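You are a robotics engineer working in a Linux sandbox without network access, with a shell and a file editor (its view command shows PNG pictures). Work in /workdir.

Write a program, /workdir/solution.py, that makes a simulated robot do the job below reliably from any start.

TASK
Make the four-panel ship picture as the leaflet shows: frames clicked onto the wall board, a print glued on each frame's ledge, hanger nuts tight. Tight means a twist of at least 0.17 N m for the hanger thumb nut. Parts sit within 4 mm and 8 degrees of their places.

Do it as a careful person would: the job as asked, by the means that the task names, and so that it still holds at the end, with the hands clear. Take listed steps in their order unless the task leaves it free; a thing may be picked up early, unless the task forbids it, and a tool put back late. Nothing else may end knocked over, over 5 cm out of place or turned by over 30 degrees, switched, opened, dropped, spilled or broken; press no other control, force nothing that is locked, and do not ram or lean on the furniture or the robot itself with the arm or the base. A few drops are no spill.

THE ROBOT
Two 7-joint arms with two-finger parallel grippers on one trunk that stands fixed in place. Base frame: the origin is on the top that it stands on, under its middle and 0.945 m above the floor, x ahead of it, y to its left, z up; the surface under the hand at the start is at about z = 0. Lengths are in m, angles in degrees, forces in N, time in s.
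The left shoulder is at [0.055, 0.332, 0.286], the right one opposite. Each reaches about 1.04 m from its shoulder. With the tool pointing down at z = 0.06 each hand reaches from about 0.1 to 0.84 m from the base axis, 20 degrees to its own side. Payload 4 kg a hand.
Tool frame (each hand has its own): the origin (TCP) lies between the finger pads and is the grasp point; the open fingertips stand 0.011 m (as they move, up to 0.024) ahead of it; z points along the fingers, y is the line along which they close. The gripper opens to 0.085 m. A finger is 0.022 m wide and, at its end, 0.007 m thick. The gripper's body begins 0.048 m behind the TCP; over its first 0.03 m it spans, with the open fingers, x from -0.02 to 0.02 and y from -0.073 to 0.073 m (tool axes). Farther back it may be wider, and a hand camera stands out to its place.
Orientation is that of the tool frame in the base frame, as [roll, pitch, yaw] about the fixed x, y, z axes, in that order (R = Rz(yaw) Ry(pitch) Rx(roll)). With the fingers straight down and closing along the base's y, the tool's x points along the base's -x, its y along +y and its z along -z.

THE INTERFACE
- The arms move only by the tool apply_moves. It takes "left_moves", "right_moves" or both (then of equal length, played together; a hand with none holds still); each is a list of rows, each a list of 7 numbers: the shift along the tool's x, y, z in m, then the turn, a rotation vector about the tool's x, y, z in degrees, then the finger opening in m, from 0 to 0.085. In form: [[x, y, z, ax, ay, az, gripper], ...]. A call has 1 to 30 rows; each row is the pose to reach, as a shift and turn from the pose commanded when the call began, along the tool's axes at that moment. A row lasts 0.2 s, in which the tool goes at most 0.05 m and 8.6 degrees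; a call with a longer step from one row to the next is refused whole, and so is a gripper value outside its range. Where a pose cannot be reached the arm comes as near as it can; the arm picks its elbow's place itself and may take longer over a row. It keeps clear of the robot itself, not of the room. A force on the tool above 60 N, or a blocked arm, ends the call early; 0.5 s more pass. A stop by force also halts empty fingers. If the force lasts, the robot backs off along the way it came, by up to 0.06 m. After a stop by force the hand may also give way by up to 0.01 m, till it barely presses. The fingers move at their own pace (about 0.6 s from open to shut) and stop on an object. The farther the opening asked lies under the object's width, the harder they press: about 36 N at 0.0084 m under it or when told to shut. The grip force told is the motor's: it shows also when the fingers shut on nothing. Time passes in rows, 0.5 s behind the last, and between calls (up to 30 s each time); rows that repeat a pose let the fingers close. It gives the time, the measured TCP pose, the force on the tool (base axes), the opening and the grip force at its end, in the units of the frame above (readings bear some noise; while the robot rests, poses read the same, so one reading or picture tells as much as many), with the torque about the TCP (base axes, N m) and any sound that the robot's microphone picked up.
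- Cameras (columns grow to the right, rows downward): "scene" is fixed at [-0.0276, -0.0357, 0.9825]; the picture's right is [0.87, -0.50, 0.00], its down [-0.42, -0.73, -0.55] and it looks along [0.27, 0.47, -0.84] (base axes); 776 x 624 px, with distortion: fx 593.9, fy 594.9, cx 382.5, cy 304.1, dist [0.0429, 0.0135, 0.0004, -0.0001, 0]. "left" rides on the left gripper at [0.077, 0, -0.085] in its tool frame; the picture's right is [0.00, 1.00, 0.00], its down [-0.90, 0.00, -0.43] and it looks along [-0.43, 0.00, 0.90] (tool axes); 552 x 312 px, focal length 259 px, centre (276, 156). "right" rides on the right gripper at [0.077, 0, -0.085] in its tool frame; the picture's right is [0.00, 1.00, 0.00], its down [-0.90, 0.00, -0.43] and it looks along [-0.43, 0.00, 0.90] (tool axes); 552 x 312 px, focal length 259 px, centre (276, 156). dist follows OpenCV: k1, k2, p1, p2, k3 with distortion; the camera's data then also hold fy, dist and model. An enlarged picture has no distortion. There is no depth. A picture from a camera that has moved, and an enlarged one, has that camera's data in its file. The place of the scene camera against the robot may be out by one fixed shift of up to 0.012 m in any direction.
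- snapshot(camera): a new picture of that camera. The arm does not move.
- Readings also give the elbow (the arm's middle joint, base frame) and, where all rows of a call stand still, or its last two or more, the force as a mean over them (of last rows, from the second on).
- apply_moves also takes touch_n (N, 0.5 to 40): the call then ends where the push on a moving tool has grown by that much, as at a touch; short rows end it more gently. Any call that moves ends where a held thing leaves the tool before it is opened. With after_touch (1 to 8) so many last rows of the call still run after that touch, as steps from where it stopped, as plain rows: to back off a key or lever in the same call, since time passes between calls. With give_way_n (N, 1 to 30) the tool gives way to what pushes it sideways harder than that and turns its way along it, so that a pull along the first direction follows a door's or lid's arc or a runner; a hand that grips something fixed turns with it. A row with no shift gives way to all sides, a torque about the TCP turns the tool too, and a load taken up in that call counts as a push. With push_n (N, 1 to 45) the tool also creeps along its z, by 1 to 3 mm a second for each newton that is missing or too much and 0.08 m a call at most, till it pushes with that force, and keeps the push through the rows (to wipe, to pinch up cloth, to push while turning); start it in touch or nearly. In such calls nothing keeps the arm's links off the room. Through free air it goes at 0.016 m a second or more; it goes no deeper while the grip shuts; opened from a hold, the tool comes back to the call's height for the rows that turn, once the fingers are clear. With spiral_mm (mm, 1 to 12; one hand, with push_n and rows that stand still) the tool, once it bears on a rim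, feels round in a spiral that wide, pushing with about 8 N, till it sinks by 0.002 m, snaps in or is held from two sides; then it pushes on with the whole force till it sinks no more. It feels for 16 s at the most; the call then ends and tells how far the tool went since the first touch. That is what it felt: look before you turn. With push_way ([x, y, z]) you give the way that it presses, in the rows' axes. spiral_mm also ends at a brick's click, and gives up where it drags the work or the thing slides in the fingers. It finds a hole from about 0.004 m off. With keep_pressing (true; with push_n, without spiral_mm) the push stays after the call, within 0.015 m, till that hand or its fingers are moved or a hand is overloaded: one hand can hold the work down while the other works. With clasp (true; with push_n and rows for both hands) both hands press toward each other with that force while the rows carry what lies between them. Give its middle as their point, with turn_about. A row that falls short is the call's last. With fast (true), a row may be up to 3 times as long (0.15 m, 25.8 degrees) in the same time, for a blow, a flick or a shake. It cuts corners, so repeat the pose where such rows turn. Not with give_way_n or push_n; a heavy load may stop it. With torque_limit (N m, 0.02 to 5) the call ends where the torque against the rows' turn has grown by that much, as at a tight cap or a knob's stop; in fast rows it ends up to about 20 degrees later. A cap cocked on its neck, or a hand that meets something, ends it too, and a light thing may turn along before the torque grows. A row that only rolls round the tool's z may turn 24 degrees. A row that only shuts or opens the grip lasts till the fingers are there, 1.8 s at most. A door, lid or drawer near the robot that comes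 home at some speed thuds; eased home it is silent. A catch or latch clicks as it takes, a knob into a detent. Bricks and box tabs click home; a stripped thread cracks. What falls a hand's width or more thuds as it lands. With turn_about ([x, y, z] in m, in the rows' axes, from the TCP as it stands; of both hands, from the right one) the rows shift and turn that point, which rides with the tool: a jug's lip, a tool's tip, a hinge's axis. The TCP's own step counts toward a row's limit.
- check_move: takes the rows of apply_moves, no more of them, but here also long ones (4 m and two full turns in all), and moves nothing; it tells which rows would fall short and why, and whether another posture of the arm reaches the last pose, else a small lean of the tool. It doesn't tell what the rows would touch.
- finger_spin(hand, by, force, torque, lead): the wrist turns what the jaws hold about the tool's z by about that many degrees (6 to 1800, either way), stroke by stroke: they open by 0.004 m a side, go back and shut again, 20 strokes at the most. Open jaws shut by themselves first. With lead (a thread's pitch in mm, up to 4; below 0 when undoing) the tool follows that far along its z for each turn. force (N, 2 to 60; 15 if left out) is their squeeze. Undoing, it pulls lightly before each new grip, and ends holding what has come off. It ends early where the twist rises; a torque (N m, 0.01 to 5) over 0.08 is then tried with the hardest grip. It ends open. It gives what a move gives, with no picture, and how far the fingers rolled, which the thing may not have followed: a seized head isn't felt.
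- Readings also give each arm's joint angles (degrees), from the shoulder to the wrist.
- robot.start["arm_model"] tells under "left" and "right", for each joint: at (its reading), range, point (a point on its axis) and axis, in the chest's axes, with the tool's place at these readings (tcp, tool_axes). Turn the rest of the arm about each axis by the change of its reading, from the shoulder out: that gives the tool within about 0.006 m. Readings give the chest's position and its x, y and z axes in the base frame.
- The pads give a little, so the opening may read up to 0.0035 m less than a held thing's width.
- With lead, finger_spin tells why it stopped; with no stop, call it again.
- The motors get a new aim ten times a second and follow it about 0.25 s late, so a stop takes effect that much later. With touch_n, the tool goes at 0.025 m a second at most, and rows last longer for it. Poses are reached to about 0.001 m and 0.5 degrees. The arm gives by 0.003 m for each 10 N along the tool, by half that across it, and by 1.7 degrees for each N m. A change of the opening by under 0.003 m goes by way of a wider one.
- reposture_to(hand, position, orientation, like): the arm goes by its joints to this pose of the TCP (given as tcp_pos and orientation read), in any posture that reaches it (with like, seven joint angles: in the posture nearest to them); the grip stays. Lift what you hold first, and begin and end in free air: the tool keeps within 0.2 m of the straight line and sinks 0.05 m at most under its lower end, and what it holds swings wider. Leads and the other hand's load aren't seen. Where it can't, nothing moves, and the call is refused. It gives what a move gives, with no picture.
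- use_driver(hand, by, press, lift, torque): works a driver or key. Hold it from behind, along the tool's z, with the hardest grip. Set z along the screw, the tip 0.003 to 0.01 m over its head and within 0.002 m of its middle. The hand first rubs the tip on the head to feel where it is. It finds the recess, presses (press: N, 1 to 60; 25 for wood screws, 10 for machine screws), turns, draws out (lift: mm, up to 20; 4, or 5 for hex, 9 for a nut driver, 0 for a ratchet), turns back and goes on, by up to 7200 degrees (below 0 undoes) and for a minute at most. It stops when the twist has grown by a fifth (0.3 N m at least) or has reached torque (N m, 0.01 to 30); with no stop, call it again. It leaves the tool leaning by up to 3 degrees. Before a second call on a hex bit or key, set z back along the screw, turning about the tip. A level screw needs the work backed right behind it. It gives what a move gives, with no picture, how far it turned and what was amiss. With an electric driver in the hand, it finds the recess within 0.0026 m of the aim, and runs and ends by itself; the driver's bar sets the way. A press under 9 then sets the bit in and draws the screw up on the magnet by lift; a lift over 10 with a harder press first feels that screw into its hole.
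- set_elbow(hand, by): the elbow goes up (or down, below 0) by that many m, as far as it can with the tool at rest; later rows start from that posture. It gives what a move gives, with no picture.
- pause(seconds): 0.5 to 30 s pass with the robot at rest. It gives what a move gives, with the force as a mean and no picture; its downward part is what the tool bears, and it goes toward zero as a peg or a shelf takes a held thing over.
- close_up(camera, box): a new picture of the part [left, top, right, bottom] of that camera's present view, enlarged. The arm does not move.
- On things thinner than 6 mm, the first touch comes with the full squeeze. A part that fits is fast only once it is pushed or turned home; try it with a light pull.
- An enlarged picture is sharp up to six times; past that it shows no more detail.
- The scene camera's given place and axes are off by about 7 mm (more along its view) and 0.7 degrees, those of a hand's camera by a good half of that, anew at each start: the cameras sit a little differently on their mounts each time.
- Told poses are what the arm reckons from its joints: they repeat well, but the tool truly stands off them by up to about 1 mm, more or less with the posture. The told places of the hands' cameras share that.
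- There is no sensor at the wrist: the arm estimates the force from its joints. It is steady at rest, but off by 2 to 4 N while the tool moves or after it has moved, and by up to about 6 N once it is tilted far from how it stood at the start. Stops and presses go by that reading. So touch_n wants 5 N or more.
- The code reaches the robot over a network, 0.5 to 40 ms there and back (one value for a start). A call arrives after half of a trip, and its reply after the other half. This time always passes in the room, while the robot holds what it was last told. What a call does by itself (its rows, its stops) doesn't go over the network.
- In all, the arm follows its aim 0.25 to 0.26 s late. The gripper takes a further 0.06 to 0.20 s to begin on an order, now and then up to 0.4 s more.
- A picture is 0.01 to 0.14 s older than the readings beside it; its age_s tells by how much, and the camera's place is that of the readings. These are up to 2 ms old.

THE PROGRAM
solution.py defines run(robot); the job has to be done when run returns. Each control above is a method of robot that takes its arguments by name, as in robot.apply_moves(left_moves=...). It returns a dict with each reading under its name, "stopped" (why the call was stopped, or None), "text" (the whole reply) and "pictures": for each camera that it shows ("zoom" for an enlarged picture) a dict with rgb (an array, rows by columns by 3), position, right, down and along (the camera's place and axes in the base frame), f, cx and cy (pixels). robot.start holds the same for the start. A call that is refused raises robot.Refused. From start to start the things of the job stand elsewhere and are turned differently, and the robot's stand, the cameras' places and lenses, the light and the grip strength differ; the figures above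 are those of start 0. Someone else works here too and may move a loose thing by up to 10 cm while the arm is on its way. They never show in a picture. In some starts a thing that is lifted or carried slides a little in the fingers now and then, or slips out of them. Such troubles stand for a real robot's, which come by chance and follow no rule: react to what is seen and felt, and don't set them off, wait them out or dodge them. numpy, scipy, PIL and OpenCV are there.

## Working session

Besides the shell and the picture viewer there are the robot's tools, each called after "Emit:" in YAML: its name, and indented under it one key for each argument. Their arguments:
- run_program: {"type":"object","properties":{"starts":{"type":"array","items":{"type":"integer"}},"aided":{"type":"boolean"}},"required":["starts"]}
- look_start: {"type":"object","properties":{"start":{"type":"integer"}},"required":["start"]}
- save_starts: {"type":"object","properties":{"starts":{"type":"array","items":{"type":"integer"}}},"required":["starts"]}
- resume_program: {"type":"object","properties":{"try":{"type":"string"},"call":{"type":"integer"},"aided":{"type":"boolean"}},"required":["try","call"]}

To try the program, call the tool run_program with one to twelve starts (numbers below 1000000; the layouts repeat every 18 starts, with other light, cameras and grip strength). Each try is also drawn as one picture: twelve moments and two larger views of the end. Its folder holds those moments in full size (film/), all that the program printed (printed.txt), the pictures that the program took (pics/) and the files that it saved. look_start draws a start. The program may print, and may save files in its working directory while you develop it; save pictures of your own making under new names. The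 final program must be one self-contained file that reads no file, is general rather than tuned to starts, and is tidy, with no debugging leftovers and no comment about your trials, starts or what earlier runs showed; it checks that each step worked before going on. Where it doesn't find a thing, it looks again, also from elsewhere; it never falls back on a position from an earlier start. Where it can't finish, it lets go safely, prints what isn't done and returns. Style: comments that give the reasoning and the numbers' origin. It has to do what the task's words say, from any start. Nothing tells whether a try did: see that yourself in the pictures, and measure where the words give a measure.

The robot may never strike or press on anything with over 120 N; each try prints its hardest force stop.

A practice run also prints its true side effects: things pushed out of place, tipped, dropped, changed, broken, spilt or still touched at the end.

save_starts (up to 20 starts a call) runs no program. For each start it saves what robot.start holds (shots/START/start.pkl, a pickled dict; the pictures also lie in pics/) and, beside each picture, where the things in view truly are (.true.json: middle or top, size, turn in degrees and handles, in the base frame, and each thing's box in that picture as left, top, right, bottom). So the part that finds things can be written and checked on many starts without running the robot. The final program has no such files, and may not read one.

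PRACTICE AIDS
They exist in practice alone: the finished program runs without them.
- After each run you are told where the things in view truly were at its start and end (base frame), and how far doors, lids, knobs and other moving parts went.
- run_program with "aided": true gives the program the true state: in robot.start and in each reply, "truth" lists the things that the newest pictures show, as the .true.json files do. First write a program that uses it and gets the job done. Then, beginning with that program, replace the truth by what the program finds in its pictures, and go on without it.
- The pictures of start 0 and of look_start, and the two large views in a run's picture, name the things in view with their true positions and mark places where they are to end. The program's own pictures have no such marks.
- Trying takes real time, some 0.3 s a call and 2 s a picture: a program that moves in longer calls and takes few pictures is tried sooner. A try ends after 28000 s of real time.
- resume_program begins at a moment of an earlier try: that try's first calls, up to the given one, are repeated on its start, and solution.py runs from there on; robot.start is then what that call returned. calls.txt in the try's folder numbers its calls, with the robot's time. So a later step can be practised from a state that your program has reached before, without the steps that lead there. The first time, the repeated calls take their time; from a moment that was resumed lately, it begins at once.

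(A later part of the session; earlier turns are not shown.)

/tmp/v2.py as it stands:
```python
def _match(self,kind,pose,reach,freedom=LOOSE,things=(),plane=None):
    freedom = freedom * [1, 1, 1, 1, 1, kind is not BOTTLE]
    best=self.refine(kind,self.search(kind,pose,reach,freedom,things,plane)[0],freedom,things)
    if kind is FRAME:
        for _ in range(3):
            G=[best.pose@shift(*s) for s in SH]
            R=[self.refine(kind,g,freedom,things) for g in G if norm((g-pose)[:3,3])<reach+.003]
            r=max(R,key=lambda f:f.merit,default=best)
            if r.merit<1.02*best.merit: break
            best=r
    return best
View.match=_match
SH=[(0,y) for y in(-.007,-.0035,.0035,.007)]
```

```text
truly, parts that move: first turn button turns from 0 (shut) to 110 (open) degrees: 0 at the start, 0 to 0 on the way, 0 at the end; fourth turn button turns from 0 (shut) to 110 (open) degrees: 0 at the start, 0 to 0 on the way, 0 at the end; fifth turn button turns from 0 (shut) to 110 (open) degrees: 0 at the start, 0 to 0 on the way, 0 at the end; third turn button turns from 0 (shut) to 110 (open) degrees: 0 at the start, 0 to 0 on the way, 0 at the end; sixth turn button turns from 0 (shut) to 110 (open) degrees: 0 at the start, 0 to 0 on the way, 0 at the end
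glue on the rock print: the left arm was stopped: stopped (left hand): the held thing left the tool; the commanded pose is now the measured one
put on hanger 1: the left arm was stopped: stopped in row 10 (left hand): the held thing left the tool; the commanded pose is now the measured one
put on hanger 2: the hanger is not between the fingers
put on nut 2: the right arm was stopped: stopped (right hand): the held thing left the tool; the commanded pose is now the measured one
The ship picture is finished.

start 231: the program ran to its end; ended at 1578 s after 823 calls; force stops 0; side effects: none; picture: runs/048_start231/film.png
truly, at the start (base frame, m): wall board middle [0.317, 0.49, 0.015], turned -91.0 degrees; rock print middle [0.457, 0.175, 0.021], turned -90.0 degrees; bow print middle [0.293, 0.175, 0.021], turned -90.0 degrees; stern print middle [0.457, 0.085, 0.021], turned -90.0 degrees; wave print middle [0.293, 0.085, 0.021], turned -90.0 degrees; brass wall hanger middle [0.117, 0.559, 0.002], turned -161.0 degrees; brass wall hanger middle [0.096, 0.632, 0.002], turned -23.0 degrees; small box frame middle [0.215, 0.83, 0.011], turned -78.0 degrees; small box frame middle [0.277, 0.984, 0.011], turned -12.0 degrees; small box frame middle [0.456, 0.814, 0.011], turned -93.0 degrees; small box frame middle [0.474, 0.993, 0.011], turned -164.0 degrees; hanger thumb nut middle [0.156, 0.358, 0.007], turned -106.0 degrees; hanger thumb nut middle [0.458, 0.002, 0.007], turned -66.0 degrees; print rest middle [0.375, 0.13, 0.009], turned -90.0 degrees; fourth turn button middle [0.336, -0.137, 0.026], turned to 0.0 degrees (shut 0.0, open 110.0); fifth turn button middle [0.415, -0.137, 0.026], turned to 0.0 degrees (shut 0.0, open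 110.0)
truly, at the end (base frame, m): wall board middle [0.317, 0.491, 0.015], turned -92.0 degrees; rock print middle [0.303, 0.624, 0.034], turned -91.0 degrees; bow print middle [0.3, 0.536, 0.034], turned -91.0 degrees; stern print middle [0.298, 0.446, 0.034], turned -91.0 degrees; wave print middle [0.296, 0.359, 0.034], turned -92.0 degrees; brass wall hanger middle [0.415, 0.608, 0.016], turned -92.0 degrees; brass wall hanger middle [0.408, 0.369, 0.016], turned -91.0 degrees; small box frame middle [0.303, 0.625, 0.025], turned -91.0 degrees; small box frame middle [0.298, 0.447, 0.025], turned 89.0 degrees; small box frame middle [0.301, 0.536, 0.025], turned -92.0 degrees; small box frame middle [0.296, 0.358, 0.025], turned -92.0 degrees; hanger thumb nut middle [0.411, 0.608, 0.025], turned 144.0 degrees; hanger thumb nut middle [0.404, 0.368, 0.025], turned -65.0 degrees; hanger rest middle [0.32, 0.732, 0.005], turned 0.0 degrees
truly, parts that move: fourth turn button turns from 0 (shut) to 110 (open) degrees: 0 at the start, 0 to 0 on the way, 0 at the end; fifth turn button turns from 0 (shut) to 110 (open) degrees: 0 at the start, 0 to 0 on the way, 0 at the end; second turn button turns from 0 (shut) to 110 (open) degrees: 0 at the start, 0 to 0 on the way, 0 at the end; sixth turn button turns from 0 (shut) to 110 (open) degrees: 0 at the start, 0 to 0 on the way, 0 at the end; third turn button turns from 0 (shut) to 110 (open) degrees: 0 at the start, 0 to 0 on the way, 0 at the end
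The ship picture is finished.

start 232: the program ran to its end; ended at 1772 s after 885 calls; force stops 0; side effects: none; picture: runs/048_start232/film.png
truly, at the start (base frame, m): wall board middle [0.318, 0.5, 0.015], turned -90.0 degrees; rock print middle [0.401, 0.14, 0.021], turned -78.0 degrees; bow print middle [0.24, 0.107, 0.021], turned -78.0 degrees; stern print middle [0.419, 0.052, 0.021], turned -78.0 degrees; wave print middle [0.258, 0.019, 0.021], turned -78.0 degrees; brass wall hanger middle [0.083, 0.526, 0.002], turned -88.0 degrees; brass wall hanger middle [0.258, 0.971, 0.002], turned -63.0 degrees; small box frame middle [0.25, 0.801, 0.011], turned -90.0 degrees; small box frame middle [0.121, 0.953, 0.011], turned 35.0 degrees; small box frame middle [0.503, 0.769, 0.011], turned -90.0 degrees; small box frame middle [0.48, 0.965, 0.011], turned -77.0 degrees; hanger thumb nut middle [0.165, 0.507, 0.007], turned 147.0 degrees; hanger thumb nut middle [0.156, 0.274, 0.007], turned -165.0 degrees; print rest middle [0.329, 0.08, 0.009], turned -78.0 degrees; small glue bottle middle [0.349, 0.252, 0.063], turned -111.0 degrees; fourth turn button middle [0.336, -0.137, 0.026], turned to 0.0 degrees (shut 0.0, open 110.0)
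truly, at the end (base frame, m): wall board middle [0.318, 0.499, 0.015], turned -90.0 degrees; rock print middle [0.3, 0.633, 0.034], turned -90.0 degrees; bow print middle [0.3, 0.545, 0.034], turned -90.0 degrees; stern print middle [0.3, 0.455, 0.034], turned -90.0 degrees; wave print middle [0.299, 0.366, 0.034], turned -90.0 degrees; brass wall hanger middle [0.413, 0.619, 0.016], turned -91.0 degrees; brass wall hanger middle [0.412, 0.378, 0.016], turned -91.0 degrees; small box frame middle [0.3, 0.633, 0.025], turned -90.0 degrees; small box frame middle [0.3, 0.455, 0.025], turned 90.0 degrees; small box frame middle [0.3, 0.544, 0.025], turned -90.0 degrees; small box frame middle [0.299, 0.366, 0.025], turned 90.0 degrees; hanger thumb nut middle [0.408, 0.619, 0.025], turned -120.0 degrees; hanger thumb nut middle [0.407, 0.379, 0.025], turned 118.0 degrees; hanger rest middle [0.32, 0.732, 0.005], turned 0.0 degrees
truly, parts that move: fourth turn button turns from 0 (shut) to 110 (open) degrees: 0 at the start, 0 to 0 on the way, 0 at the end; sixth turn button turns from 0 (shut) to 110 (open) degrees: 0 at the start, 0 to 0 on the way, 0 at the end; third turn button turns from 0 (shut) to 110 (open) degrees: 0 at the start, 0 to 0 on the way, 0 at the end; fifth turn button turns from 0 (shut) to 110 (open) degrees: 0 at the start, 0 to 0 on the way, 0 at the end
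click on frame 4: the left arm was stopped: stopped in row 3 (left hand): the held thing left the tool; the commanded pose is now the measured one
The ship picture is finished.

start 233: the program ran to its end; ended at 1608 s after 823 calls; force stops 0; side effects: none; picture: runs/048_start233/film.png
truly, at the start (base frame, m): wall board middle [0.318, 0.5, 0.015], turned -90.0 degrees; rock print middle [0.482, 0.117, 0.021], turned -107.0 degrees; bow print middle [0.325, 0.164, 0.021], turned -107.0 degrees; stern print middle [0.456, 0.031, 0.021], turned -107.0 degrees; wave print middle [0.299, 0.078, 0.021], turned -107.0 degrees; brass wall hanger middle [0.188, 0.738, 0.002], turned -72.0 degrees; brass wall hanger middle [0.145, 0.636, 0.002], turned -163.0 degrees; small box frame middle [0.262, 0.818, 0.011], turned -90.0 degrees; small box frame middle [0.282, 0.978, 0.011], turned 139.0 degrees; small box frame middle [0.431, 0.818, 0.011], turned -92.0 degrees; small box frame middle [0.499, 0.995, 0.011], turned 134.0 degrees; hanger thumb nut middle [0.133, 0.51, 0.007], turned 102.0 degrees; hanger thumb nut middle [0.18, 0.537, 0.007], turned 136.0 degrees; print rest middle [0.391, 0.098, 0.009], turned -107.0 degrees; fifth turn button middle [0.415, -0.137, 0.026], turned to 0.0 degrees (shut 0.0, open 110.0); fourth turn button middle [0.336, -0.137, 0.026], turned to 0.0 degrees (shut 0.0, open 110.0)
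truly, at the end (base frame, m): wall board middle [0.319, 0.5, 0.015], turned -90.0 degrees; rock print middle [0.301, 0.633, 0.034], turned -90.0 degrees; bow print middle [0.301, 0.545, 0.034], turned -90.0 degrees; stern print middle [0.301, 0.454, 0.034], turned -90.0 degrees; wave print middle [0.301, 0.366, 0.034], turned -90.0 degrees; brass wall hanger middle [0.412, 0.62, 0.016], turned -90.0 degrees; brass wall hanger middle [0.413, 0.38, 0.016], turned -90.0 degrees; small box frame middle [0.301, 0.633, 0.025], turned -90.0 degrees; small box frame middle [0.3, 0.455, 0.025], turned -90.0 degrees; small box frame middle [0.301, 0.544, 0.025], turned -90.0 degrees; small box frame middle [0.3, 0.366, 0.025], turned -90.0 degrees; hanger thumb nut middle [0.408, 0.38, 0.025], turned 124.0 degrees; hanger thumb nut middle [0.409, 0.62, 0.025], turned 34.0 degrees; hanger rest middle [0.32, 0.732, 0.005], turned 0.0 degrees
truly, parts that move: fifth turn button turns from 0 (shut) to 110 (open) degrees: 0 at the start, 0 to 0 on the way, 0 at the end; fourth turn button turns from 0 (shut) to 110 (open) degrees: 0 at the start, 0 to 0 on the way, 0 at the end; second turn button turns from 0 (shut) to 110 (open) degrees: 0 at the start, 0 to 0 on the way, 0 at the end; first turn button turns from 0 (shut) to 110 (open) degrees: 0 at the start, 0 to 0 on the way, 0 at the end; sixth turn button turns from 0 (shut) to 110 (open) degrees: 0 at the start, 0 to 0 on the way, 0 at the end; third turn button turns from 0 (shut) to 110 (open) degrees: 0 at the start, 0 to 0 on the way, 0 at the end
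The ship picture is finished.

start 234: the program ran to its end; ended at 1738 s after 861 calls; force stops 0; side effects: none; picture: runs/048_start234/film.png
truly, at the start (base frame, m): wall board middle [0.318, 0.5, 0.015], turned -90.0 degrees; rock print middle [0.482, 0.13, 0.021], turned -92.0 degrees; bow print middle [0.318, 0.135, 0.021], turned -92.0 degrees; stern print middle [0.479, 0.04, 0.021], turned -92.0 degrees; wave print middle [0.315, 0.045, 0.021], turned -92.0 degrees; brass wall hanger middle [0.133, 0.565, 0.002], turned 54.0 degrees; brass wall hanger middle [0.171, 0.74, 0.002], turned -70.0 degrees; small box frame middle [0.228, 0.851, 0.011], turned -123.0 degrees; small box frame middle [0.379, 0.996, 0.011], turned -2.0 degrees; small box frame middle [0.495, 0.797, 0.011], turned -86.0 degrees; small box frame middle [0.505, 0.951, 0.011], turned 4.0 degrees; hanger thumb nut middle [0.134, 0.235, 0.007], turned -34.0 degrees; hanger thumb nut middle [0.186, 0.298, 0.007], turned 174.0 degrees; print rest middle [0.398, 0.087, 0.009], turned -92.0 degrees; ship picture leaflet middle [0.533, 0.455, 0.133], turned -90.0 degrees; small glue bottle middle [0.381, 0.228, 0.063], turned -95.0 degrees
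truly, at the end (base frame, m): wall board middle [0.318, 0.503, 0.015], turned -90.0 degrees; rock print middle [0.3, 0.637, 0.034], turned -90.0 degrees; bow print middle [0.3, 0.547, 0.034], turned -90.0 degrees; stern print middle [0.3, 0.46, 0.034], turned -89.0 degrees; wave print middle [0.301, 0.37, 0.034], turned -89.0 degrees; brass wall hanger middle [0.413, 0.383, 0.016], turned -90.0 degrees; brass wall hanger middle [0.412, 0.623, 0.016], turned -90.0 degrees; small box frame middle [0.3, 0.637, 0.025], turned -90.0 degrees; small box frame middle [0.301, 0.37, 0.025], turned 90.0 degrees; small box frame middle [0.3, 0.548, 0.025], turned -90.0 degrees; small box frame middle [0.3, 0.459, 0.025], turned 91.0 degrees; hanger thumb nut middle [0.409, 0.384, 0.025], turned -145.0 degrees; hanger thumb nut middle [0.408, 0.624, 0.025], turned -24.0 degrees; hanger rest middle [0.32, 0.732, 0.005], turned 0.0 degrees
truly, parts that move: second turn button turns from 0 (shut) to 110 (open) degrees: 0 at the start, 0 to 0 on the way, 0 at the end; sixth turn button turns from 0 (shut) to 110 (open) degrees: 0 at the start, 0 to 0 on the way, 0 at the end; fourth turn button turns from 0 (shut) to 110 (open) degrees: 0 at the start, 0 to 0 on the way, 0 at the end; third turn button turns from 0 (shut) to 110 (open) degrees: 0 at the start, 0 to 0 on the way, 0 at the end; fifth turn button turns from 0 (shut) to 110 (open) degrees: 0 at the start, 0 to 0 on the way, 0 at the end
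click on frame 3: the frame is not where it was
The ship picture is finished.

start 235: the program ran to its end; ended at 1707 s after 873 calls; force stops 0; side effects: none; picture: runs/048_start235/film.png
truly, at the start (base frame, m): wall board middle [0.309, 0.459, 0.015], turned -89.0 degrees; rock print middle [0.395, 0.125, 0.021], turned -93.0 degrees; bow print middle [0.231, 0.133, 0.021], turned -93.0 degrees; stern print middle [0.39, 0.035, 0.021], turned -93.0 degrees; wave print middle [0.226, 0.044, 0.021], turned -93.0 degrees; brass wall hanger middle [0.069, 0.732, 0.002], turned 105.0 degrees; brass wall hanger middle [0.347, 0.691, 0.012], turned 125.0 degrees; small box frame middle [0.28, 0.767, 0.011], turned -88.0 degrees; small box frame middle [0.182, 0.932, 0.011], turned -27.0 degrees; small box frame middle [0.494, 0.778, 0.011], turned -88.0 degrees; small box frame middle [0.497, 0.914, 0.011], turned -100.0 degrees; hanger thumb nut middle [0.239, 0.216, 0.007], turned -174.0 degrees; hanger thumb nut middle [0.136, 0.243, 0.007], turned -21.0 degrees; print rest middle [0.31, 0.084, 0.009], turned -93.0 degrees; fifth turn button middle [0.415, -0.187, 0.026], turned to 0.0 degrees (shut 0.0, open 110.0); fourth turn button middle [0.336, -0.187, 0.026], turned to 0.0 degrees (shut 0.0, open 110.0)
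truly, at the end (base frame, m): wall board middle [0.307, 0.461, 0.015], turned -89.0 degrees; rock print middle [0.288, 0.595, 0.034], turned -89.0 degrees; bow print middle [0.288, 0.505, 0.034], turned -89.0 degrees; stern print middle [0.29, 0.416, 0.034], turned -89.0 degrees; wave print middle [0.292, 0.326, 0.035], turned -90.0 degrees; brass wall hanger middle [0.403, 0.341, 0.016], turned -90.0 degrees; brass wall hanger middle [0.4, 0.581, 0.016], turned -90.0 degrees; small box frame middle [0.287, 0.594, 0.025], turned -89.0 degrees; small box frame middle [0.29, 0.416, 0.025], turned 91.0 degrees; small box frame middle [0.288, 0.505, 0.025], turned 91.0 degrees; small box frame middle [0.291, 0.327, 0.025], turned 91.0 degrees; hanger thumb nut middle [0.395, 0.582, 0.025], turned 137.0 degrees; hanger thumb nut middle [0.399, 0.342, 0.025], turned 168.0 degrees; hanger rest middle [0.32, 0.682, 0.005], turned 0.0 degrees; first turn button middle [0.336, -0.373, 0.026], turned to 0.0 degrees (shut 0.0, open 110.0)
truly, parts that move: fifth turn button turns from 0 (shut) to 110 (open) degrees: 0 at the start, 0 to 0 on the way, 0 at the end; fourth turn button turns from 0 (shut) to 110 (open) degrees: 0 at the start, 0 to 0 on the way, 0 at the end; second turn button turns from 0 (shut) to 110 (open) degrees: 0 at the start, 0 to 0 on the way, 0 at the end; first turn button turns from 0 (shut) to 110 (open) degrees: 0 at the start, 0 to 0 on the way, 0 at the end; sixth turn button turns from 0 (shut) to 110 (open) degrees: 0 at the start, 0 to 0 on the way, 0 at the end; third turn button turns from 0 (shut) to 110 (open) degrees: 0 at the start, 0 to 0 on the way, 0 at the end
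The ship picture is finished.

start 236: the program ran to its end; ended at 2330 s after 1135 calls; force stops 0; side effects: none; picture: runs/048_start236/film.png
truly, at the start (base frame, m): wall board middle [0.32, 0.504, 0.015], turned -90.0 degrees; rock print middle [0.418, 0.19, 0.021], turned -90.0 degrees; bow print middle [0.254, 0.189, 0.021], turned -90.0 degrees; stern print middle [0.419, 0.1, 0.021], turned -90.0 degrees; wave print middle [0.255, 0.099, 0.021], turned -90.0 degrees; brass wall hanger middle [0.149, 0.482, 0.002], turned -67.0 degrees; brass wall hanger middle [0.096, 0.55, 0.002], turned 156.0 degrees; small box frame middle [0.279, 0.84, 0.011], turned -86.0 degrees; small box frame middle [0.354, 1.006, 0.011], turned 179.0 degrees; small box frame middle [0.509, 0.813, 0.011], turned -116.0 degrees; small box frame middle [0.499, 0.992, 0.011], turned 136.0 degrees; hanger thumb nut middle [0.153, 0.398, 0.007], turned 135.0 degrees; hanger thumb nut middle [0.141, 0.035, 0.007], turned -109.0 degrees; print rest middle [0.336, 0.144, 0.009], turned -90.0 degrees; fourth turn button middle [0.336, -0.137, 0.026], turned to 0.0 degrees (shut 0.0, open 110.0); fifth turn button middle [0.415, -0.137, 0.026], turned to 0.0 degrees (shut 0.0, open 110.0)
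truly, at the end (base frame, m): wall board middle [0.321, 0.505, 0.015], turned -90.0 degrees; rock print middle [0.302, 0.638, 0.034], turned -89.0 degrees; bow print middle [0.302, 0.549, 0.034], turned -90.0 degrees; stern print middle [0.303, 0.459, 0.034], turned -90.0 degrees; wave print middle [0.304, 0.372, 0.034], turned -90.0 degrees; brass wall hanger middle [0.414, 0.626, 0.016], turned -90.0 degrees; brass wall hanger middle [0.415, 0.385, 0.016], turned -90.0 degrees; small box frame middle [0.302, 0.638, 0.025], turned -90.0 degrees; small box frame middle [0.303, 0.46, 0.025], turned -90.0 degrees; small box frame middle [0.302, 0.549, 0.025], turned -90.0 degrees; small box frame middle [0.303, 0.371, 0.025], turned -90.0 degrees; hanger thumb nut middle [0.41, 0.625, 0.025], turned -158.0 degrees; hanger thumb nut middle [0.411, 0.385, 0.025], turned 142.0 degrees; hanger rest middle [0.32, 0.732, 0.005], turned 0.0 degrees
truly, parts that move: fourth turn button turns from 0 (shut) to 110 (open) degrees: 0 at the start, 0 to 0 on the way, -0 at the end; fifth turn button turns from 0 (shut) to 110 (open) degrees: 0 at the start, 0 to 0 on the way, 0 at the end; sixth turn button turns from 0 (shut) to 110 (open) degrees: 0 at the start, 0 to 0 on the way, 0 at the end; third turn button turns from 0 (shut) to 110 (open) degrees: 0 at the start, 0 to 0 on the way, 0 at the end; first turn button turns from 0 (shut) to 110 (open) degrees: 0 at the start, 0 to 0 on the way, 0 at the end
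click on frame 1: the frame is not where it was
click on frame 4: the left arm was stopped: stopped (left hand): the held thing left the tool; the commanded pose is now the measured one
click on frame 4: the left arm was stopped: stopped (left hand): the held thing left the tool; the commanded pose is now the measured one
glue on the stern print: the right arm was stopped: stopped (right hand): the held thing left the tool; the commanded pose is now the measured one
put on nut 2: the nut is not where it was
put on nut 2: the left arm was stopped: stopped (left hand): the held thing left the tool; the commanded pose is now the measured one
put on nut 2: the nut is not where it was
put on nut 2: the nut was upside down
put on nut 2: the nut had to be turned over
The ship picture is finished.

start 237: the program ran to its end; ended at 1720 s after 883 calls; force stops 0; side effects: none; picture: runs/048_start237/film.png
truly, at the start (base frame, m): wall board middle [0.318, 0.5, 0.015], turned -90.0 degrees; rock print middle [0.457, 0.175, 0.021], turned -90.0 degrees; bow print middle [0.293, 0.175, 0.021], turned -90.0 degrees; stern print middle [0.457, 0.085, 0.021], turned -90.0 degrees; wave print middle [0.293, 0.085, 0.021], turned -90.0 degrees; brass wall hanger middle [0.165, 0.423, 0.002], turned 51.0 degrees; brass wall hanger middle [0.104, 0.593, 0.002], turned 149.0 degrees; small box frame middle [0.264, 0.807, 0.011], turned -87.0 degrees; small box frame middle [0.306, 0.961, 0.011], turned 26.0 degrees; small box frame middle [0.507, 0.838, 0.011], turned -86.0 degrees; small box frame middle [0.488, 1.007, 0.011], turned 15.0 degrees; hanger thumb nut middle [0.34, -0.017, 0.007], turned 88.0 degrees; hanger thumb nut middle [0.427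, 0.263, 0.007], turned 22.0 degrees; print rest middle [0.375, 0.13, 0.009], turned -90.0 degrees; small glue bottle middle [0.323, 0.263, 0.063], turned -128.0 degrees; fourth turn button middle [0.336, -0.137, 0.026], turned to 0.0 degrees (shut 0.0, open 110.0)
truly, at the end (base frame, m): wall board middle [0.32, 0.501, 0.015], turned -90.0 degrees; rock print middle [0.301, 0.634, 0.034], turned -90.0 degrees; bow print middle [0.301, 0.545, 0.034], turned -90.0 degrees; stern print middle [0.302, 0.457, 0.034], turned -90.0 degrees; wave print middle [0.302, 0.366, 0.034], turned -90.0 degrees; brass wall hanger middle [0.414, 0.38, 0.016], turned -91.0 degrees; brass wall hanger middle [0.414, 0.621, 0.016], turned -90.0 degrees; small box frame middle [0.301, 0.634, 0.025], turned -90.0 degrees; small box frame middle [0.302, 0.456, 0.025], turned 90.0 degrees; small box frame middle [0.301, 0.545, 0.025], turned -90.0 degrees; small box frame middle [0.302, 0.367, 0.025], turned 90.0 degrees; hanger thumb nut middle [0.41, 0.381, 0.025], turned 139.0 degrees; hanger thumb nut middle [0.409, 0.621, 0.025], turned 79.0 degrees; hanger rest middle [0.32, 0.732, 0.005], turned 0.0 degrees
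truly, parts that move: fourth turn button turns from 0 (shut) to 110 (open) degrees: 0 at the start, 0 to 0 on the way, 0 at the end; second turn button turns from 0 (shut) to 110 (open) degrees: 0 at the start, 0 to 0 on the way, 0 at the end; first turn button turns from 0 (shut) to 110 (open) degrees: 0 at the start, 0 to 0 on the way, 0 at the end; sixth turn button turns from 0 (shut) to 110 (open) degrees: 0 at the start, 0 to 0 on the way, 0 at the end; fifth turn button turns from 0 (shut) to 110 (open) degrees: 0 at the start, 0 to 0 on the way, 0 at the end; third turn button turns from 0 (shut) to 110 (open) degrees: 0 at the start, 0 to 0 on the way, 0 at the end
put on hanger 2: the left arm was stopped: stopped (left hand): the held thing left the tool; the commanded pose is now the measured one
put on nut 1: the left arm was stopped: stopped (left hand): the held thing left the tool; the commanded pose is now the measured one
The ship picture is finished.

start 238: the program ran to its end; ended at 2061 s after 956 calls; force stops 0; side effects: none; picture: runs/048_start238/film.png
truly, at the start (base frame, m): wall board middle [0.268, 0.5, 0.015], turned -90.0 degrees; rock print middle [0.395, 0.146, 0.021], turned -87.0 degrees; bow print middle [0.232, 0.139, 0.021], turned -87.0 degrees; stern print middle [0.399, 0.057, 0.021], turned -87.0 degrees; wave print middle [0.236, 0.049, 0.021], turned -87.0 degrees; brass wall hanger middle [0.107, 0.683, 0.002], turned 120.0 degrees; brass wall hanger middle [0.1, 0.978, 0.002], turned -106.0 degrees; small box frame middle [0.058, 0.783, 0.011], turned -86.0 degrees; small box frame middle [0.149, 0.884, 0.011], turned -91.0 degrees; small box frame middle [0.416, 0.806, 0.011],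 turned 85.0 degrees; small box frame middle [0.372, 0.947, 0.011], turned -113.0 degrees; hanger thumb nut middle [0.05, 0.476, 0.007], turned -96.0 degrees; hanger thumb nut middle [0.234, 0.254, 0.007], turned -53.0 degrees; ship picture leaflet middle [0.491, 0.495, 0.133], turned -90.0 degrees; print rest middle [0.315, 0.098, 0.009], turned -87.0 degrees; fifth turn button middle [0.365, -0.137, 0.026], turned to 0.0 degrees (shut 0.0, open 110.0)
truly, at the end (base frame, m): wall board middle [0.271, 0.504, 0.015], turned -90.0 degrees; rock print middle [0.253, 0.638, 0.034], turned -89.0 degrees; bow print middle [0.252, 0.548, 0.034], turned -90.0 degrees; stern print middle [0.253, 0.46, 0.034], turned -90.0 degrees; wave print middle [0.254, 0.371, 0.034], turned -91.0 degrees; brass wall hanger middle [0.365, 0.624, 0.016], turned -90.0 degrees; brass wall hanger middle [0.365, 0.384, 0.016], turned -90.0 degrees; small box frame middle [0.253, 0.549, 0.025], turned -90.0 degrees; small box frame middle [0.253, 0.46, 0.025], turned -90.0 degrees; small box frame middle [0.253, 0.638, 0.025], turned 90.0 degrees; small box frame middle [0.253, 0.371, 0.025], turned 90.0 degrees; hanger thumb nut middle [0.361, 0.624, 0.025], turned -34.0 degrees; hanger thumb nut middle [0.361, 0.384, 0.025], turned -127.0 degrees; hanger rest middle [0.27, 0.732, 0.005], turned 0.0 degrees; ship picture leaflet middle [0.491, 0.495, 0.133], turned -90.0 degrees
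truly, parts that move: fifth turn button turns from 0 (shut) to 110 (open) degrees: 0 at the start, 0 to 0 on the way, 0 at the end; second turn button turns from 0 (shut) to 110 (open) degrees: 0 at the start, 0 to 0 on the way, 0 at the end; first turn button turns from 0 (shut) to 110 (open) degrees: 0 at the start, 0 to 0 on the way, 0 at the end; fourth turn button turns from 0 (shut) to 110 (open) degrees: 0 at the start, 0 to 0 on the way, 0 at the end; sixth turn button turns from 0 (shut) to 110 (open) degrees: 0 at the start, 0 to 0 on the way, 0 at the end; third turn button turns from 0 (shut) to 110 (open) degrees: 0 at the start, 0 to 0 on the way, 0 at the end
click on frame 4: the left arm was stopped: stopped (left hand): the held thing left the tool; the commanded pose is now the measured one
glue on the stern print: the right arm was stopped: stopped (right hand): the held thing left the tool; the commanded pose is now the measured one
glue on the stern print: the right arm was stopped: stopped (right hand): the held thing left the tool; the commanded pose is now the measured one
put on hanger 2: the left arm was stopped: stopped (left hand): the held thing left the tool; the commanded pose is now the measured one
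The ship picture is finished.

start 239: the program ran to its end; ended at 1708 s after 854 calls; force stops 0; side effects: none; picture: runs/048_start239/film.png
truly, at the start (base frame, m): wall board middle [0.318, 0.5, 0.015], turned -90.0 degrees; rock print middle [0.414, 0.189, 0.021], turned -90.0 degrees; bow print middle [0.25, 0.189, 0.021], turned -90.0 degrees; stern print middle [0.414, 0.099, 0.021], turned -90.0 degrees; wave print middle [0.25, 0.099, 0.021], turned -90.0 degrees; brass wall hanger middle [0.317, 0.858, 0.002], turned 71.0 degrees; brass wall hanger middle [0.104, 0.662, 0.002], turned 129.0 degrees; small box frame middle [0.198, 0.834, 0.011], turned -90.0 degrees; small box frame middle [0.239, 1.005, 0.011], turned 81.0 degrees; small box frame middle [0.49, 0.823, 0.011], turned -113.0 degrees; small box frame middle [0.442, 0.982, 0.011], turned 136.0 degrees; hanger thumb nut middle [0.453, 0.004, 0.007], turned 114.0 degrees; hanger thumb nut middle [0.17, 0.345, 0.007], turned -127.0 degrees; print rest middle [0.332, 0.144, 0.009], turned -90.0 degrees; fifth turn button middle [0.415, -0.137, 0.026], turned to 0.0 degrees (shut 0.0, open 110.0); fourth turn button middle [0.336, -0.137, 0.026], turned to 0.0 degrees (shut 0.0, open 110.0)
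truly, at the end (base frame, m): wall board middle [0.319, 0.5, 0.015], turned -90.0 degrees; rock print middle [0.3, 0.633, 0.034], turned -90.0 degrees; bow print middle [0.301, 0.544, 0.035], turned -90.0 degrees; stern print middle [0.3, 0.456, 0.034], turned -90.0 degrees; wave print middle [0.3, 0.367, 0.034], turned -90.0 degrees; brass wall hanger middle [0.413, 0.619, 0.016], turned -91.0 degrees; brass wall hanger middle [0.412, 0.379, 0.016], turned -90.0 degrees; small box frame middle [0.301, 0.633, 0.025], turned -90.0 degrees; small box frame middle [0.301, 0.366, 0.025], turned -90.0 degrees; small box frame middle [0.301, 0.544, 0.025], turned -90.0 degrees; small box frame middle [0.301, 0.455, 0.025], turned -90.0 degrees; hanger thumb nut middle [0.409, 0.38, 0.025], turned 179.0 degrees; hanger thumb nut middle [0.409, 0.62, 0.025], turned 1.0 degrees; hanger rest middle [0.32, 0.732, 0.005], turned 0.0 degrees
truly, parts that move: fifth turn button turns from 0 (shut) to 110 (open) degrees: 0 at the start, 0 to 0 on the way, 0 at the end; fourth turn button turns from 0 (shut) to 110 (open) degrees: 0 at the start, 0 to 0 on the way, 0 at the end; second turn button turns from 0 (shut) to 110 (open) degrees: 0 at the start, 0 to 0 on the way, 0 at the end; first turn button turns from 0 (shut) to 110 (open) degrees: 0 at the start, 0 to 0 on the way, 0 at the end; sixth turn button turns from 0 (shut) to 110 (open) degrees: 0 at the start, 0 to 0 on the way, 0 at the end; third turn button turns from 0 (shut) to 110 (open) degrees: 0 at the start, 0 to 0 on the way, 0 at the end
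The ship picture is finished.
```

```bash
cd /workdir; cp solution.py final/v2.py; cp -r src src_bak_048; cat dev/mon.py; ls runs/048_start228/pics | tail -40 | tr '\n' ' '; echo; ls runs/048_start229/pics | grep png | tail -50 | tr '\n' ' '
```

```text
import sys,cv2,numpy as np,glob
# mon.py run n n n : montage of the program's pictures
r=sys.argv[1]; ims=[]
for n in sys.argv[2:]:
    f=glob.glob('/workdir/runs/%s/pics/%03d_*.png'%(r,int(n)))[0]; im=cv2.imread(f); im=(255*(im/255)**.7).astype('uint8')
    s=760/im.shape[1]; im=cv2.resize(im,(760,430),interpolation=cv2.INTER_AREA if s<1 else cv2.INTER_CUBIC); cv2.putText(im,n,(5,20),0,.7,(0,0,255),2); ims.append(im)
if len(ims)%2: ims.append(0*ims[0])
cv2.imwrite('/workdir/v/m.png',np.vstack([np.hstack(ims[i:i+2]) for i in range(0,len(ims),2)]))
552_zoom.json 552_zoom.png 572_zoom.json 572_zoom.png 576_zoom.json 576_zoom.png 582_zoom.json 582_zoom.png 584_zoom.json 584_zoom.png 590_right.json 590_right.png 605_zoom.json 605_zoom.png 628_zoom.json 628_zoom.png 630_zoom.json 630_zoom.png 634_zoom.json 634_zoom.png 636_zoom.json 636_zoom.png 639_zoom.json 639_zoom.png 643_zoom.json 643_zoom.png 645_zoom.json 645_zoom.png 650_zoom.json 650_zoom.png 655_zoom.json 655_zoom.png 662_zoom.json 662_zoom.png 669_zoom.json 669_zoom.png 676_zoom.json 676_zoom.png 684_zoom.json 684_zoom.png 
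620_zoom.png 622_zoom.png 630_zoom.png 632_zoom.png 635_zoom.png 639_zoom.png 641_zoom.png 649_zoom.png 652_zoom.png 657_zoom.png 662_zoom.png 664_zoom.png 672_zoom.png 674_zoom.png 677_zoom.png 682_zoom.png 686_zoom.png 688_zoom.png 696_zoom.png 699_zoom.png 702_zoom.png 706_zoom.png 708_zoom.png 716_zoom.png 719_zoom.png 724_zoom.png 728_zoom.png 730_zoom.png 738_zoom.png 740_zoom.png 743_left.png 745_zoom.png 749_zoom.png 754_zoom.png 756_zoom.png 765_zoom.png 767_zoom.png 772_zoom.png 778_zoom.png 780_zoom.png 789_zoom.png 791_zoom.png 794_zoom.png 799_zoom.png 801_zoom.png 810_zoom.png 813_zoom.png 817_zoom.png 822_zoom.png 824_zoom.png 
```

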